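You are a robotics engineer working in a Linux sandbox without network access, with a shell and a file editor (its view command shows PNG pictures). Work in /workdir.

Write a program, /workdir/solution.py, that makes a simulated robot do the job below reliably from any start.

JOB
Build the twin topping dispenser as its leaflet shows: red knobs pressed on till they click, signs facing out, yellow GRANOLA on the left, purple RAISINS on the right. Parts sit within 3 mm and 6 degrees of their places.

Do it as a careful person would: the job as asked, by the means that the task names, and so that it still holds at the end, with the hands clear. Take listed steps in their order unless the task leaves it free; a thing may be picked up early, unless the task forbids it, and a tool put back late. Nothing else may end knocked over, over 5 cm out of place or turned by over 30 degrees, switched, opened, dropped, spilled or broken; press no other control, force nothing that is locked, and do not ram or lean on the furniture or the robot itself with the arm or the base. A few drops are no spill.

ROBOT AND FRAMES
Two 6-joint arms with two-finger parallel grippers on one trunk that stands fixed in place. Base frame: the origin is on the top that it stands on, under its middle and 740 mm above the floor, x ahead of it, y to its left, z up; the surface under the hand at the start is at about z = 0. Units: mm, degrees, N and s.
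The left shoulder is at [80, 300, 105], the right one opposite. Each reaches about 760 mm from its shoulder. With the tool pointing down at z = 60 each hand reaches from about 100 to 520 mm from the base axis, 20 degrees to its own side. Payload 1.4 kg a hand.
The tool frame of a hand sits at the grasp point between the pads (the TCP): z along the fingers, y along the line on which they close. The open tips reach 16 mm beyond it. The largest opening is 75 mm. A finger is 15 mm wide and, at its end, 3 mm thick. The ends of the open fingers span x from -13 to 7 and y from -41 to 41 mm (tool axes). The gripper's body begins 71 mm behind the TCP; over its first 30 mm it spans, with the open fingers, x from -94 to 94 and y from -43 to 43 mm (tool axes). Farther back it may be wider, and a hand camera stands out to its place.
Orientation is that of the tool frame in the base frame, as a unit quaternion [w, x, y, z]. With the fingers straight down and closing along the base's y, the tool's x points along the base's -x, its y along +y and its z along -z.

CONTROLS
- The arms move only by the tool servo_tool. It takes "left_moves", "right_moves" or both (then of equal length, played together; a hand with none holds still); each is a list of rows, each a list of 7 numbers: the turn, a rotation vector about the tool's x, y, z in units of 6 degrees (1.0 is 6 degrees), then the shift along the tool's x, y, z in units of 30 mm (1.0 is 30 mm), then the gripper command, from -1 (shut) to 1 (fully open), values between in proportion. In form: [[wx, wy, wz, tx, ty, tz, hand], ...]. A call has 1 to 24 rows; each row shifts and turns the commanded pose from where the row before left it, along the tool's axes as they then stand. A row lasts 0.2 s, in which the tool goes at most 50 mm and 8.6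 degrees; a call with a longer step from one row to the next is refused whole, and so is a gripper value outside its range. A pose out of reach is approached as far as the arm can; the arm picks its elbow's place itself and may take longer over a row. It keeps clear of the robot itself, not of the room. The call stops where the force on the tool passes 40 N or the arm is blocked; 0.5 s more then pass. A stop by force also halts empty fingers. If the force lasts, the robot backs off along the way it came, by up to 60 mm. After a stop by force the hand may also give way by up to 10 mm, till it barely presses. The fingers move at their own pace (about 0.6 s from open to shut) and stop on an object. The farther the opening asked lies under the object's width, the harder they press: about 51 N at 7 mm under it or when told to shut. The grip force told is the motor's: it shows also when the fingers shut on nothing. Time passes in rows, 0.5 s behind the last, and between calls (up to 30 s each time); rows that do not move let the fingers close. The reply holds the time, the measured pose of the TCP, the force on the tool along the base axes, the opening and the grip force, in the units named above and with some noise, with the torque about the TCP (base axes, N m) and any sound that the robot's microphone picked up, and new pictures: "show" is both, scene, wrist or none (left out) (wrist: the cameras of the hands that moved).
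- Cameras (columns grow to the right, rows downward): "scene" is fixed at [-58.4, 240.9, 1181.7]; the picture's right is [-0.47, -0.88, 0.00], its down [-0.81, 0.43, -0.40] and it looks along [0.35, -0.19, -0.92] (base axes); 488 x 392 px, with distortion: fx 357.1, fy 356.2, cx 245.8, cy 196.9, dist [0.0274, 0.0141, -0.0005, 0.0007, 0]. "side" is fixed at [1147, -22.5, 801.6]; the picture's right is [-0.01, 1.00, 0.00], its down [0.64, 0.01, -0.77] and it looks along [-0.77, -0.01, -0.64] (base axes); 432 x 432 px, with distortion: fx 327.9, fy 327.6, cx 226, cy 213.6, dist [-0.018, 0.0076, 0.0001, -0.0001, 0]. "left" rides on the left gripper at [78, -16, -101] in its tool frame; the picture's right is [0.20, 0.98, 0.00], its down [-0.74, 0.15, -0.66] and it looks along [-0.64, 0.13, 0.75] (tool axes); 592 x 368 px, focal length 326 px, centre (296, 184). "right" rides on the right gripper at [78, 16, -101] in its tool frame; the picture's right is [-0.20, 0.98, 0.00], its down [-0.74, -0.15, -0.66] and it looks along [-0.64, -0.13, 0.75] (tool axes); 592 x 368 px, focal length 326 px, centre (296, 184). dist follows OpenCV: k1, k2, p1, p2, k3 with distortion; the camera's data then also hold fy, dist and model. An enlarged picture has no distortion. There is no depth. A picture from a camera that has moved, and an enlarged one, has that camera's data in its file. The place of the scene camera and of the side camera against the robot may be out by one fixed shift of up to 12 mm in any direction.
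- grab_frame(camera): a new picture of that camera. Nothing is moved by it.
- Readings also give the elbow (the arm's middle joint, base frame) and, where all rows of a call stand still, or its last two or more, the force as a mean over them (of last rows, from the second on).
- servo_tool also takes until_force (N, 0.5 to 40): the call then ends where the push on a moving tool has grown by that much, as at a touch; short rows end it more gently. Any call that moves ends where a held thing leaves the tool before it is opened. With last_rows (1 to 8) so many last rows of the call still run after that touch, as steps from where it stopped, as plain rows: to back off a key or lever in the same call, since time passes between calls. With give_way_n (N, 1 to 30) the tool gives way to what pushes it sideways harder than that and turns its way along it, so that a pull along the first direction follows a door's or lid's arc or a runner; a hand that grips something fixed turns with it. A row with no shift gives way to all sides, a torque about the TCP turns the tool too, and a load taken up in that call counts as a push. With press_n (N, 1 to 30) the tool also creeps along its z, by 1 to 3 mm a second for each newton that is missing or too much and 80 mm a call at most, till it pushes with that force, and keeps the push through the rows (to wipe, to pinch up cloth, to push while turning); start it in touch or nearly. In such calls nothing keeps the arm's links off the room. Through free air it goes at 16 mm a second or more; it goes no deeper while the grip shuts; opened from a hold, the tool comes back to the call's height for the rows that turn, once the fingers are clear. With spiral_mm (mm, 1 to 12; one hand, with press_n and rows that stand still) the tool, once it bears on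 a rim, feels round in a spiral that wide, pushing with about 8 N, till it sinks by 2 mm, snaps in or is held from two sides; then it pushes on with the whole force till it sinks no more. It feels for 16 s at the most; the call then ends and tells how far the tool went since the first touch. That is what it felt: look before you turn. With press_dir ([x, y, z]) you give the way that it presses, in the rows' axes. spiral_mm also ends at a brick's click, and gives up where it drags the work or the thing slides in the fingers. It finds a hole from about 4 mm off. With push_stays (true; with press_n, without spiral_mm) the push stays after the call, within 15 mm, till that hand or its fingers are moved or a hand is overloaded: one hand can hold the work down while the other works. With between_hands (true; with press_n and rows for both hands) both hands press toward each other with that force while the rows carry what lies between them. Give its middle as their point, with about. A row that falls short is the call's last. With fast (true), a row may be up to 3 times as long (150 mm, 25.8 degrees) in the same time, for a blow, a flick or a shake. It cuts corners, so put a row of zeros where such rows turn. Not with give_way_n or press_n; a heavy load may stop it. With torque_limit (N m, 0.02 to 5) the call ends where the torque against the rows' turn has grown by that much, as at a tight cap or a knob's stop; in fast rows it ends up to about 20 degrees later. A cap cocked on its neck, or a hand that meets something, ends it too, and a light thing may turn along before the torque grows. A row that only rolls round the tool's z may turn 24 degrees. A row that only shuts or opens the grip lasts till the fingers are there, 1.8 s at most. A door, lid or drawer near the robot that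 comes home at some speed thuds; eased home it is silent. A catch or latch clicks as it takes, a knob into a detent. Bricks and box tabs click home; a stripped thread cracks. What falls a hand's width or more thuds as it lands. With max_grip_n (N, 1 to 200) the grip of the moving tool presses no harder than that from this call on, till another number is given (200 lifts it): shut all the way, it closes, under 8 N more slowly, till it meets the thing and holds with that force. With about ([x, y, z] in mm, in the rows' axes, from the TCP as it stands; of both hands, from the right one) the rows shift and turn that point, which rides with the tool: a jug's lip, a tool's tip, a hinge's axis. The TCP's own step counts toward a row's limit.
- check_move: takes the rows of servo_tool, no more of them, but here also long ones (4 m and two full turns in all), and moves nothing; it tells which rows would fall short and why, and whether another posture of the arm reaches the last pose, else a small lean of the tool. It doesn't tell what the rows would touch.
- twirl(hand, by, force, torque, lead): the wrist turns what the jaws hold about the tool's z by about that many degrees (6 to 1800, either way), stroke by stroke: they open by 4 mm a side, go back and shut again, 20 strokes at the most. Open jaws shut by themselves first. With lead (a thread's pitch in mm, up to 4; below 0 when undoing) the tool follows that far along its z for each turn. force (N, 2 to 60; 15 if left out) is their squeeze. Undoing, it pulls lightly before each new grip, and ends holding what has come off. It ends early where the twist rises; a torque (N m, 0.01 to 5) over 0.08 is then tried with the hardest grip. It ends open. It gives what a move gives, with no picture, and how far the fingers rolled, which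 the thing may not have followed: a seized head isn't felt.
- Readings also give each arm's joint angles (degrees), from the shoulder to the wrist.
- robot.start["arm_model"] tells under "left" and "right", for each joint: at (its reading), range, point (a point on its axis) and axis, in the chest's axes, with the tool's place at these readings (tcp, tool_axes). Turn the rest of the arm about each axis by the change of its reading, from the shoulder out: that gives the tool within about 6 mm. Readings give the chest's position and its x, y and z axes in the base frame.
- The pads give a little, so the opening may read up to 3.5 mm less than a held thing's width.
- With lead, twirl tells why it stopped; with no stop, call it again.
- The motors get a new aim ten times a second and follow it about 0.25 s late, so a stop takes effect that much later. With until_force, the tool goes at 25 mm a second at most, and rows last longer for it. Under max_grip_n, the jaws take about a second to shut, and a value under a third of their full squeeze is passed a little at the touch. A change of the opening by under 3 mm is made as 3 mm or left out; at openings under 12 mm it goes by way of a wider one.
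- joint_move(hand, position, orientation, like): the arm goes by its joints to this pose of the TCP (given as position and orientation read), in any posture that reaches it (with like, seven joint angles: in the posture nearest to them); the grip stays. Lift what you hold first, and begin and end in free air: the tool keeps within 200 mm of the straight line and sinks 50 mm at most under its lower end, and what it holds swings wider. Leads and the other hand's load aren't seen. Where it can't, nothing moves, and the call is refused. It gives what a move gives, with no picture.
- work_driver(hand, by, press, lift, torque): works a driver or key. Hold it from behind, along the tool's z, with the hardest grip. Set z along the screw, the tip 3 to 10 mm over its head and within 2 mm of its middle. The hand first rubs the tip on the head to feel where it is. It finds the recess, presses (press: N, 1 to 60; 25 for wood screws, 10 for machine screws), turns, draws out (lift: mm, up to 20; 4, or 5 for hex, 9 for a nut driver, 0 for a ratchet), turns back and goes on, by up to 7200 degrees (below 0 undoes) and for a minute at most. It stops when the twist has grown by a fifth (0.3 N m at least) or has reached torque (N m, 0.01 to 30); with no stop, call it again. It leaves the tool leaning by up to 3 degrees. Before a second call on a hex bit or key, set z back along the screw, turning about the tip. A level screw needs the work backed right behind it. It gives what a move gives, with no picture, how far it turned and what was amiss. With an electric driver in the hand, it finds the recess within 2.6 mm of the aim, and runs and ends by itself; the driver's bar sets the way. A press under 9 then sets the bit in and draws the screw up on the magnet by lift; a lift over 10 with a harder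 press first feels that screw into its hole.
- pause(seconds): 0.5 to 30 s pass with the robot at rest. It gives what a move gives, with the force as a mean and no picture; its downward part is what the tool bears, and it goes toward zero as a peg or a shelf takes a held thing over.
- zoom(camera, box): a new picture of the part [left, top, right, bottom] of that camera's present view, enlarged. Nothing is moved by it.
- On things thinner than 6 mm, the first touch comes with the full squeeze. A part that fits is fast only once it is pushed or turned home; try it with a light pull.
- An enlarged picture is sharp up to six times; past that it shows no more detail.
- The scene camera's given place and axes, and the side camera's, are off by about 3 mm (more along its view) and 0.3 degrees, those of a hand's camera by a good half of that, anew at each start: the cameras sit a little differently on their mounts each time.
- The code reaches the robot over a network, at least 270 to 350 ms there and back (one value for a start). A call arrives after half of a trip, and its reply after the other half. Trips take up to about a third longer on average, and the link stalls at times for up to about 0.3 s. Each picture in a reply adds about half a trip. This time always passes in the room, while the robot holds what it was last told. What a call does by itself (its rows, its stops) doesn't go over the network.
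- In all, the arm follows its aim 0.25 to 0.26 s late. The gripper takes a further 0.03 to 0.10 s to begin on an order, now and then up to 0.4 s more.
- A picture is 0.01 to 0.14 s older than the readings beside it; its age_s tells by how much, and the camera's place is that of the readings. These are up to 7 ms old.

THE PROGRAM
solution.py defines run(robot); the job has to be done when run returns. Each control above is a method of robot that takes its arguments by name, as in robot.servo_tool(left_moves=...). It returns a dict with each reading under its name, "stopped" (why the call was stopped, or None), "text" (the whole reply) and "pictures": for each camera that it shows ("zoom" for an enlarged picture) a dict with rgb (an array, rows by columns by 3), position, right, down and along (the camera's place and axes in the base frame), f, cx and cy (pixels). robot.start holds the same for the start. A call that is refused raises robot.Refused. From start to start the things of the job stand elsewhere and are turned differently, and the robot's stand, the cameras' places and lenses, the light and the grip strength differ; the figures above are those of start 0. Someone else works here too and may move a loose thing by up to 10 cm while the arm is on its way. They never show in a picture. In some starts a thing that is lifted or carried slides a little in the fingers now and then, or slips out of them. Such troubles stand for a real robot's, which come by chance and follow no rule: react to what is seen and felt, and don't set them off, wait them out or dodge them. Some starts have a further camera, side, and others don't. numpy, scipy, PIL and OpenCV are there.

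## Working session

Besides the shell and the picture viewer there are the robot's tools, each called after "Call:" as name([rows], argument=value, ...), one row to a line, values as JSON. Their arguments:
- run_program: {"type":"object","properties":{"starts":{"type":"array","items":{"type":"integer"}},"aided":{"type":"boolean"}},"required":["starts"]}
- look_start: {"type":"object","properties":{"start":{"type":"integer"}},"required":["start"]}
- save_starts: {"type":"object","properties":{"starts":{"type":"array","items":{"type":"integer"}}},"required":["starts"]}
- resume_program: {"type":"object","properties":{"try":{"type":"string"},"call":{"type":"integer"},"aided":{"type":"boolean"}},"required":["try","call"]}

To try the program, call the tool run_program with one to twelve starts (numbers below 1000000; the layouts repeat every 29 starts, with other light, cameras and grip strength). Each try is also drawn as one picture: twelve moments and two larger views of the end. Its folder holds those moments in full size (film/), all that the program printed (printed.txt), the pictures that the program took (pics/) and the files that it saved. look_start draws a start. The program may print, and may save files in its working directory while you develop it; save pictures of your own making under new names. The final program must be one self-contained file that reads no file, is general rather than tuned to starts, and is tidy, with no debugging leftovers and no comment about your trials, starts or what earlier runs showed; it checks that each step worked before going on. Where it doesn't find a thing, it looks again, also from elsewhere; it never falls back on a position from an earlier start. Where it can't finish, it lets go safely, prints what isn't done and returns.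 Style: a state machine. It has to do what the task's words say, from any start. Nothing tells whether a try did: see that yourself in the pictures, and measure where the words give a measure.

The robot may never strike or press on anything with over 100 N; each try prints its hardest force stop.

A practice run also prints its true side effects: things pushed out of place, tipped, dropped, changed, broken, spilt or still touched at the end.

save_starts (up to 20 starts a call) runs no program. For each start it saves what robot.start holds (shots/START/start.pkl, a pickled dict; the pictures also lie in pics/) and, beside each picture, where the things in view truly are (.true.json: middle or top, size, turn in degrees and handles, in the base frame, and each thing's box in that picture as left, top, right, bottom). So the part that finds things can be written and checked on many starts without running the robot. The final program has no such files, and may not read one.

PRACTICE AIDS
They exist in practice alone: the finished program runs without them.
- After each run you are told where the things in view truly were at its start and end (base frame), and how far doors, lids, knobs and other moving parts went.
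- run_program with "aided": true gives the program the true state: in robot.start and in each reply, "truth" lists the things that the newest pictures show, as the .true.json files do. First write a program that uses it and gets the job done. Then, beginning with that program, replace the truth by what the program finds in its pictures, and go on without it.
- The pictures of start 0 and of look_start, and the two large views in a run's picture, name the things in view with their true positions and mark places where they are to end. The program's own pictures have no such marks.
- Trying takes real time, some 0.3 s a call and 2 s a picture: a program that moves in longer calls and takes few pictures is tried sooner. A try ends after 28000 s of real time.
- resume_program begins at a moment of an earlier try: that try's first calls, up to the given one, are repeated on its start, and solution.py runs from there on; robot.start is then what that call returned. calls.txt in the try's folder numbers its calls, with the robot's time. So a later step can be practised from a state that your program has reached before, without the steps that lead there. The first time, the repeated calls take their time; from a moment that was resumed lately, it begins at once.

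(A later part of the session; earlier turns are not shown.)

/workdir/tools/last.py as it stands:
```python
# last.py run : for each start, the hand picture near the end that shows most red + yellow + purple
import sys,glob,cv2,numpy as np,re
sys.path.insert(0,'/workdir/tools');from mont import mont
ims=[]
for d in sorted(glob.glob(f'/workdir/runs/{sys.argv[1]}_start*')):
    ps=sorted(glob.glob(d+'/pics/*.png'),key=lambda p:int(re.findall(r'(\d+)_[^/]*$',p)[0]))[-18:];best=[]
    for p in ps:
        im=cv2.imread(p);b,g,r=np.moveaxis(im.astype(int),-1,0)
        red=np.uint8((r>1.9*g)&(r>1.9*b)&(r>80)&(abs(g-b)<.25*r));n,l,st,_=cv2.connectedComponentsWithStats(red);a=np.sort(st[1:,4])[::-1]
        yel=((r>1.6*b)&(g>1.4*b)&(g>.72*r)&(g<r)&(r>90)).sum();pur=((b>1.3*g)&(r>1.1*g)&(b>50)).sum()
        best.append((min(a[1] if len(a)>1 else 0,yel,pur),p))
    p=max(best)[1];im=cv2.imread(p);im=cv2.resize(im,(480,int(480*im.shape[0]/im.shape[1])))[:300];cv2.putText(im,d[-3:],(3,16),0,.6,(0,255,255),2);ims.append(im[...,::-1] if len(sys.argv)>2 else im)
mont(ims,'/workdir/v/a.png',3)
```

Call:
run_program(starts=[156,157,158,159,160,180,183], aided=false)

```text
start 156: the program ran to its end; ended at 1701 s after 972 calls; force stops 0; side effects: none; picture: runs/054_start156/film.png
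truly, at the start (base frame, mm): dispenser stand middle [258.0, 0.0, 54.0], turned -93.0 degrees; catch pan middle [239.0, 243.0, 11.0], turned 99.0 degrees; black chute middle [180.0, -204.0, 19.0], turned 27.0 degrees; wheel housing middle [405.0, 302.0, 20.0], turned 135.0 degrees; paddle wheel middle [447.0, 49.0, 21.0], turned -85.0 degrees; clear hopper middle [601.0, 254.0, 53.0], turned -86.0 degrees; granola sign middle [379.0, -37.0, 22.0], turned -88.0 degrees; hopper cover middle [440.0, 143.0, 16.0], turned -94.0 degrees; catch pan middle [133.0, -449.0, 11.0], turned 179.0 degrees; black chute middle [365.0, -399.0, 19.0], turned 46.0 degrees; wheel housing middle [277.0, -267.0, 20.0], turned 106.0 degrees; paddle wheel middle [410.0, -143.0, 21.0], turned -108.0 degrees; clear hopper middle [494.0, -451.0, 53.0], turned 30.0 degrees; raisins sign middle [431.0, -36.0, 22.0], turned -88.0 degrees; hopper cover middle [432.0, -269.0, 16.0], turned -82.0 degrees; red knob middle [121.0, -27.0, 15.0], turned 137.0 degrees
truly, at the end (base frame, mm): dispenser stand middle [259.0, 0.0, 54.0], turned -93.0 degrees; catch pan middle [228.0, -66.0, 21.0], turned -91.0 degrees; black chute middle [255.0, -65.0, 76.0], turned 9.0 degrees; wheel housing middle [261.0, 65.0, 115.0], turned 87.0 degrees; paddle wheel middle [249.0, 65.0, 127.0], turned -92.0 degrees; clear hopper middle [257.0, 65.0, 180.0], turned -92.0 degrees; granola sign middle [210.0, 67.0, 213.0], turned -93.0 degrees; hopper cover middle [255.0, -65.0, 241.0], turned -91.0 degrees; catch pan middle [235.0, 67.0, 21.0], turned -92.0 degrees; black chute middle [260.0, 65.0, 76.0], turned 150.0 degrees; wheel housing middle [255.0, -66.0, 115.0], turned 88.0 degrees; paddle wheel middle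 [245.0, -65.0, 127.0], turned -93.0 degrees; clear hopper middle [251.0, -65.0, 180.0], turned -92.0 degrees; raisins sign middle [205.0, -62.0, 213.0], turned -92.0 degrees; hopper cover middle [261.0, 65.0, 241.0], turned -2.0 degrees; red knob middle [202.0, -63.0, 127.0], turned 87.0 degrees
carry: the move stopped: stopped in row 4 (right hand): the held thing left the tool; the commanded pose is now the measured one
approach: the wheel isn't where it was

start 157: the program ran to its end; ended at 1724 s after 998 calls; force stops 0; side effects: none; picture: runs/054_start157/film.png
truly, at the start (base frame, mm): dispenser stand middle [223.0, 82.0, 54.0], turned -18.0 degrees; catch pan middle [332.0, 398.0, 11.0], turned -98.0 degrees; black chute middle [109.0, 449.0, 19.0], turned -70.0 degrees; wheel housing middle [199.0, 339.0, 20.0], turned 105.0 degrees; paddle wheel middle [371.0, 287.0, 21.0], turned -64.0 degrees; clear hopper middle [635.0, 430.0, 53.0], turned 79.0 degrees; granola sign middle [410.0, 77.0, 22.0], turned -85.0 degrees; hopper cover middle [485.0, 295.0, 16.0], turned -90.0 degrees; catch pan middle [401.0, -325.0, 11.0], turned -54.0 degrees; black chute middle [216.0, -260.0, 19.0], turned 170.0 degrees; wheel housing middle [313.0, -100.0, 20.0], turned 152.0 degrees; paddle wheel middle [439.0, -8.0, 21.0], turned -83.0 degrees; clear hopper middle [616.0, -281.0, 53.0], turned -31.0 degrees; raisins sign middle [461.0, 82.0, 22.0], turned -85.0 degrees; hopper cover middle [473.0, -159.0, 16.0], turned 1.0 degrees; red knob middle [145.0, 251.0, 15.0], turned -47.0 degrees
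truly, at the end (base frame, mm): dispenser stand middle [242.0, 106.0, 54.0], turned -19.0 degrees; catch pan middle [170.0, 102.0, 21.0], turned -18.0 degrees; wheel housing middle [304.0, 85.0, 115.0], turned -19.0 degrees; paddle wheel middle [300.0, 77.0, 127.0], turned -19.0 degrees; clear hopper middle [303.0, 81.0, 180.0], turned -19.0 degrees; granola sign middle [164.0, 80.0, 213.0], turned -20.0 degrees; hopper cover middle [304.0, 85.0, 241.0], turned -109.0 degrees; catch pan middle [297.0, 59.0, 21.0], turned -19.0 degrees; black chute middle [180.0, 125.0, 76.0], turned -91.0 degrees; paddle wheel middle [176.0, 119.0, 127.0], turned -19.0 degrees; clear hopper middle [178.0, 124.0, 180.0], turned -18.0 degrees; raisins sign middle [288.0, 38.0, 213.0], turned -19.0 degrees; hopper cover middle [179.0, 128.0, 241.0], turned 72.0 degrees; red knob middle [162.0, 79.0, 127.0], turned -19.0 degrees; red knob middle [286.0, 36.0, 127.0], turned 161.0 degrees; white mains plug middle [306.0, 575.0, 14.0], turned -90.0 degrees
carry: the move stopped: stopped in row 1 (right hand): the held thing left the tool; the commanded pose is now the measured one

start 158: the program ran to its end; ended at 1406 s after 856 calls; force stops 0; side effects: none; picture: runs/054_start158/film.png
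truly, at the start (base frame, mm): dispenser stand middle [322.0, 51.0, 54.0], turned -88.0 degrees; catch pan middle [153.0, 439.0, 11.0], turned -88.0 degrees; black chute middle [350.0, 290.0, 19.0], turned 20.0 degrees; wheel housing middle [502.0, 277.0, 20.0], turned -152.0 degrees; paddle wheel middle [485.0, 190.0, 21.0], turned -90.0 degrees; clear hopper middle [568.0, 402.0, 53.0], turned -54.0 degrees; granola sign middle [471.0, 111.0, 22.0], turned -87.0 degrees; hopper cover middle [349.0, 416.0, 16.0], turned -98.0 degrees; catch pan middle [128.0, -138.0, 11.0], turned 47.0 degrees; black chute middle [149.0, 189.0, 19.0], turned 165.0 degrees; wheel housing middle [324.0, -169.0, 20.0], turned 52.0 degrees; paddle wheel middle [497.0, 1.0, 21.0], turned -99.0 degrees; clear hopper middle [492.0, -285.0, 53.0], turned 1.0 degrees; raisins sign middle [523.0, 114.0, 22.0], turned -87.0 degrees; hopper cover middle [494.0, -132.0, 16.0], turned -94.0 degrees; red knob middle [248.0, 317.0, 15.0], turned 56.0 degrees
truly, at the end (base frame, mm): dispenser stand middle [322.0, 51.0, 54.0], turned -88.0 degrees; catch pan middle [293.0, 116.0, 21.0], turned -88.0 degrees; black chute middle [319.0, 117.0, 76.0], turned -70.0 degrees; wheel housing middle [319.0, 116.0, 115.0], turned -88.0 degrees; paddle wheel middle [309.0, 116.0, 127.0], turned -88.0 degrees; clear hopper middle [316.0, 117.0, 180.0], turned -88.0 degrees; granola sign middle [268.0, 116.0, 213.0], turned -89.0 degrees; hopper cover middle [323.0, -16.0, 241.0], turned -178.0 degrees; catch pan middle [298.0, -16.0, 21.0], turned -88.0 degrees; black chute middle [324.0, -15.0, 76.0], turned 32.0 degrees; wheel housing middle [324.0, -16.0, 115.0], turned 92.0 degrees; paddle wheel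 middle [312.0, -17.0, 127.0], turned -88.0 degrees; clear hopper middle [320.0, -16.0, 180.0], turned -88.0 degrees; raisins sign middle [273.0, -19.0, 213.0], turned -88.0 degrees; hopper cover middle [319.0, 117.0, 241.0], turned -88.0 degrees; red knob middle [266.0, 115.0, 127.0], turned 92.0 degrees

start 159: the program ran to its end; ended at 2710 s after 1518 calls; force stops 0; side effects: none; picture: runs/054_start159/film.png
truly, at the start (base frame, mm): dispenser stand middle [327.0, 225.0, 54.0], turned 93.0 degrees; catch pan middle [346.0, 552.0, 11.0], turned 132.0 degrees; black chute middle [171.0, 151.0, 19.0], turned 25.0 degrees; wheel housing middle [92.0, 443.0, 20.0], turned 143.0 degrees; paddle wheel middle [479.0, 279.0, 21.0], turned -86.0 degrees; clear hopper middle [536.0, 532.0, 53.0], turned 144.0 degrees; granola sign middle [458.0, 191.0, 22.0], turned -111.0 degrees; hopper cover middle [483.0, 389.0, 16.0], turned -97.0 degrees; catch pan middle [317.0, -262.0, 11.0], turned -2.0 degrees; black chute middle [102.0, 55.0, 19.0], turned 4.0 degrees; wheel housing middle [200.0, -94.0, 20.0], turned -5.0 degrees; paddle wheel middle [480.0, 49.0, 21.0], turned -73.0 degrees; clear hopper middle [491.0, -225.0, 53.0], turned 2.0 degrees; raisins sign middle [506.0, 173.0, 22.0], turned -111.0 degrees; hopper cover middle [483.0, -68.0, 16.0], turned -113.0 degrees; red knob middle [194.0, 387.0, 15.0], turned -4.0 degrees
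truly, at the end (base frame, mm): dispenser stand middle [327.0, 225.0, 54.0], turned 93.0 degrees; catch pan middle [357.0, 162.0, 21.0], turned 93.0 degrees; black chute middle [329.0, 158.0, 76.0], turned 41.0 degrees; wheel housing middle [330.0, 159.0, 115.0], turned 93.0 degrees; paddle wheel middle [340.0, 159.0, 127.0], turned 92.0 degrees; clear hopper middle [327.0, 291.0, 180.0], turned 93.0 degrees; granola sign middle [381.0, 163.0, 213.0], turned 92.0 degrees; hopper cover middle [329.0, 159.0, 241.0], turned -88.0 degrees; catch pan middle [350.0, 291.0, 21.0], turned 93.0 degrees; black chute middle [324.0, 289.0, 76.0], turned 80.0 degrees; wheel housing middle [324.0, 292.0, 115.0], turned 93.0 degrees; paddle wheel middle [334.0, 292.0, 127.0], turned 93.0 degrees; clear hopper middle [334.0, 160.0, 180.0], turned 92.0 degrees; raisins sign middle [374.0, 294.0, 213.0], turned 93.0 degrees; hopper cover middle [323.0, 291.0, 241.0], turned -87.0 degrees; red knob middle [383.0, 161.0, 127.0], turned -88.0 degrees
confirm: the housing isn't where it was
approach: the housing isn't where it was
confirm: the housing isn't where it was
try_knob: the knob doesn't snap
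try_knob: the knob doesn't snap

start 160: the program ran to its end; ended at 1904 s after 1154 calls; force stops 0; side effects: none; picture: runs/054_start160/film.png
truly, at the start (base frame, mm): dispenser stand middle [256.0, 62.0, 54.0], turned -148.0 degrees; catch pan middle [276.0, 461.0, 11.0], turned -85.0 degrees; black chute middle [199.0, 274.0, 19.0], turned 132.0 degrees; wheel housing middle [343.0, 250.0, 20.0], turned 15.0 degrees; paddle wheel middle [496.0, 198.0, 21.0], turned -88.0 degrees; clear hopper middle [633.0, 462.0, 53.0], turned -33.0 degrees; granola sign middle [468.0, 97.0, 22.0], turned -96.0 degrees; hopper cover middle [461.0, 339.0, 16.0], turned -78.0 degrees; catch pan middle [316.0, -331.0, 11.0], turned -178.0 degrees; black chute middle [129.0, -186.0, 19.0], turned 131.0 degrees; wheel housing middle [324.0, -118.0, 20.0], turned -180.0 degrees; paddle wheel middle [489.0, -24.0, 21.0], turned -96.0 degrees; clear hopper middle [477.0, -297.0, 53.0], turned 134.0 degrees; raisins sign middle [520.0, 92.0, 22.0], turned -96.0 degrees; hopper cover middle [485.0, -115.0, 16.0], turned -90.0 degrees; red knob middle [204.0, 374.0, 15.0], turned 160.0 degrees
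truly, at the end (base frame, mm): dispenser stand middle [256.0, 62.0, 54.0], turned -148.0 degrees; catch pan middle [299.0, 120.0, 21.0], turned -148.0 degrees; black chute middle [310.0, 97.0, 76.0], turned 44.0 degrees; wheel housing middle [313.0, 98.0, 115.0], turned 32.0 degrees; paddle wheel middle [194.0, 36.0, 127.0], turned -147.0 degrees; clear hopper middle [198.0, 30.0, 180.0], turned -148.0 degrees; granola sign middle [287.0, 143.0, 224.0], turned -148.0 degrees; hopper cover middle [200.0, 27.0, 241.0], turned -148.0 degrees; catch pan middle [187.0, 50.0, 21.0], turned -148.0 degrees; black chute middle [199.0, 28.0, 76.0], turned -149.0 degrees; wheel housing middle [200.0, 28.0, 115.0], turned -148.0 degrees; paddle wheel middle [307.0, 107.0, 127.0], turned -148.0 degrees; clear hopper middle [310.0, 101.0, 180.0], turned -148.0 degrees; raisins sign middle [172.0, 69.0, 213.0], turned -146.0 degrees; hopper cover middle [312.0, 97.0, 241.0], turned -58.0 degrees; red knob middle [284.0, 143.0, 127.0], turned -148.0 degrees
grasp: the fingers shut to 0.0 mm
grasp: the fingers shut to 0.0 mm
approach: the granola isn't where it was
confirm: the granola isn't where it was
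grasp: the fingers shut to 0.0 mm
approach: the granola isn't where it was
the granola sign can't be read; it is taken to face as it was left, or else toward the robot
choose: no hand can bring the granola to its place
the granola sign can't be read; it is taken to face as it was left, or else toward the robot
choose: no hand can bring the granola to its place
the raisins may not sit well, and no hand gets at it

start 180: the program ran to its end; ended at 1744 s after 987 calls; force stops 0; side effects: none; picture: runs/054_start180/film.png
truly, at the start (base frame, mm): dispenser stand middle [327.0, -163.0, 54.0], turned -80.0 degrees; catch pan middle [363.0, 225.0, 11.0], turned 91.0 degrees; black chute middle [265.0, 91.0, 19.0], turned 5.0 degrees; wheel housing middle [170.0, 207.0, 20.0], turned 67.0 degrees; paddle wheel middle [379.0, 71.0, 21.0], turned -127.0 degrees; clear hopper middle [525.0, 263.0, 53.0], turned 82.0 degrees; granola sign middle [467.0, -124.0, 22.0], turned -91.0 degrees; hopper cover middle [492.0, 92.0, 16.0], turned -88.0 degrees; catch pan middle [289.0, -399.0, 11.0], turned 22.0 degrees; black chute middle [179.0, -140.0, 19.0], turned -93.0 degrees; wheel housing middle [106.0, -436.0, 20.0], turned 34.0 degrees; paddle wheel middle [493.0, -215.0, 21.0], turned -94.0 degrees; clear hopper middle [522.0, -556.0, 53.0], turned -101.0 degrees; raisins sign middle [519.0, -124.0, 22.0], turned -91.0 degrees; hopper cover middle [481.0, -420.0, 16.0], turned -157.0 degrees; red knob middle [142.0, -54.0, 15.0], turned -71.0 degrees
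truly, at the end (base frame, mm): dispenser stand middle [327.0, -163.0, 54.0], turned -80.0 degrees; catch pan middle [289.0, -102.0, 21.0], turned -80.0 degrees; black chute middle [338.0, -228.0, 76.0], turned -75.0 degrees; wheel housing middle [315.0, -98.0, 115.0], turned 100.0 degrees; paddle wheel middle [304.0, -99.0, 127.0], turned -80.0 degrees; clear hopper middle [311.0, -99.0, 180.0], turned -79.0 degrees; granola sign middle [265.0, -106.0, 213.0], turned -79.0 degrees; hopper cover middle [315.0, -99.0, 241.0], turned -79.0 degrees; catch pan middle [312.0, -233.0, 21.0], turned -81.0 degrees; black chute middle [314.0, -98.0, 76.0], turned -97.0 degrees; wheel housing middle [338.0, -228.0, 115.0], turned 99.0 degrees; paddle wheel middle [330.0, -229.0, 127.0], turned -81.0 degrees; clear hopper middle [335.0, -229.0, 180.0], turned -81.0 degrees; raisins sign middle [289.0, -237.0, 213.0], turned -80.0 degrees; hopper cover middle [339.0, -229.0, 241.0], turned -171.0 degrees; red knob middle [287.0, -236.0, 127.0], turned -79.0 degrees
approach: the housing isn't where it was

start 183: the program ran to its end; ended at 2393 s after 1396 calls; force stops 0; side effects: none; picture: runs/054_start183/film.png
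truly, at the start (base frame, mm): dispenser stand middle [306.0, -353.0, 54.0], turned 87.0 degrees; catch pan middle [308.0, 55.0, 11.0], turned -82.0 degrees; black chute middle [228.0, -145.0, 19.0], turned 49.0 degrees; wheel housing middle [82.0, -109.0, 20.0], turned -75.0 degrees; paddle wheel middle [452.0, -210.0, 21.0], turned -84.0 degrees; clear hopper middle [594.0, 32.0, 53.0], turned -83.0 degrees; granola sign middle [426.0, -292.0, 22.0], turned -93.0 degrees; hopper cover middle [463.0, -107.0, 16.0], turned 0.0 degrees; catch pan middle [216.0, -752.0, 11.0], turned 170.0 degrees; black chute middle [116.0, -592.0, 19.0], turned 178.0 degrees; wheel housing middle [158.0, -370.0, 20.0], turned -105.0 degrees; paddle wheel middle [456.0, -456.0, 21.0], turned -72.0 degrees; clear hopper middle [607.0, -664.0, 53.0], turned -126.0 degrees; raisins sign middle [478.0, -295.0, 22.0], turned -93.0 degrees; hopper cover middle [399.0, -581.0, 16.0], turned -112.0 degrees; red knob middle [255.0, -41.0, 15.0], turned -81.0 degrees
truly, at the end (base frame, mm): dispenser stand middle [306.0, -353.0, 54.0], turned 87.0 degrees; catch pan middle [336.0, -288.0, 21.0], turned 87.0 degrees; black chute middle [304.0, -418.0, 76.0], turned 14.0 degrees; wheel housing middle [310.0, -287.0, 115.0], turned -92.0 degrees; paddle wheel middle [319.0, -288.0, 127.0], turned 88.0 degrees; clear hopper middle [305.0, -420.0, 180.0], turned 87.0 degrees; granola sign middle [351.0, -422.0, 213.0], turned 88.0 degrees; hopper cover middle [302.0, -419.0, 241.0], turned -3.0 degrees; catch pan middle [331.0, -419.0, 21.0], turned 86.0 degrees; black chute middle [311.0, -286.0, 76.0], turned -107.0 degrees; wheel housing middle [302.0, -419.0, 115.0], turned 87.0 degrees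; paddle wheel middle [312.0, -419.0, 127.0], turned 88.0 degrees; clear hopper middle [313.0, -288.0, 180.0], turned 88.0 degrees; raisins sign middle [359.0, -289.0, 213.0], turned 88.0 degrees; hopper cover middle [310.0, -288.0, 241.0], turned -92.0 degrees; red knob middle [362.0, -289.0, 127.0], turned -92.0 degrees
approach: the housing isn't where it was
```

```bash
cd /workdir; cmp solution.py /tmp/final054.py && echo tidy; timeout 20 python tools/last.py 054
```

```text
tidy
```

View /workdir/v/a.png

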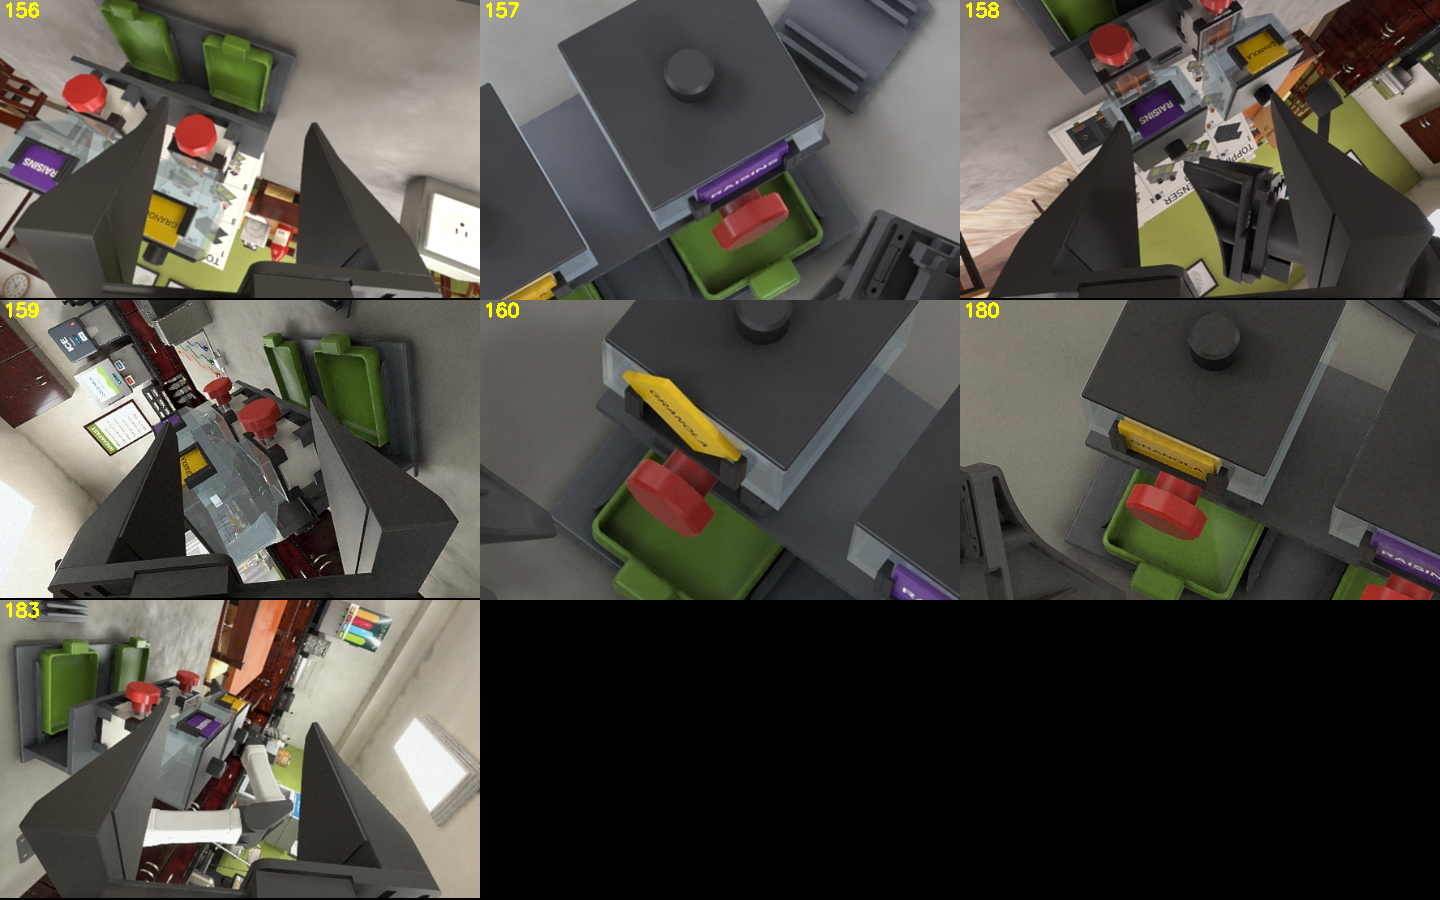

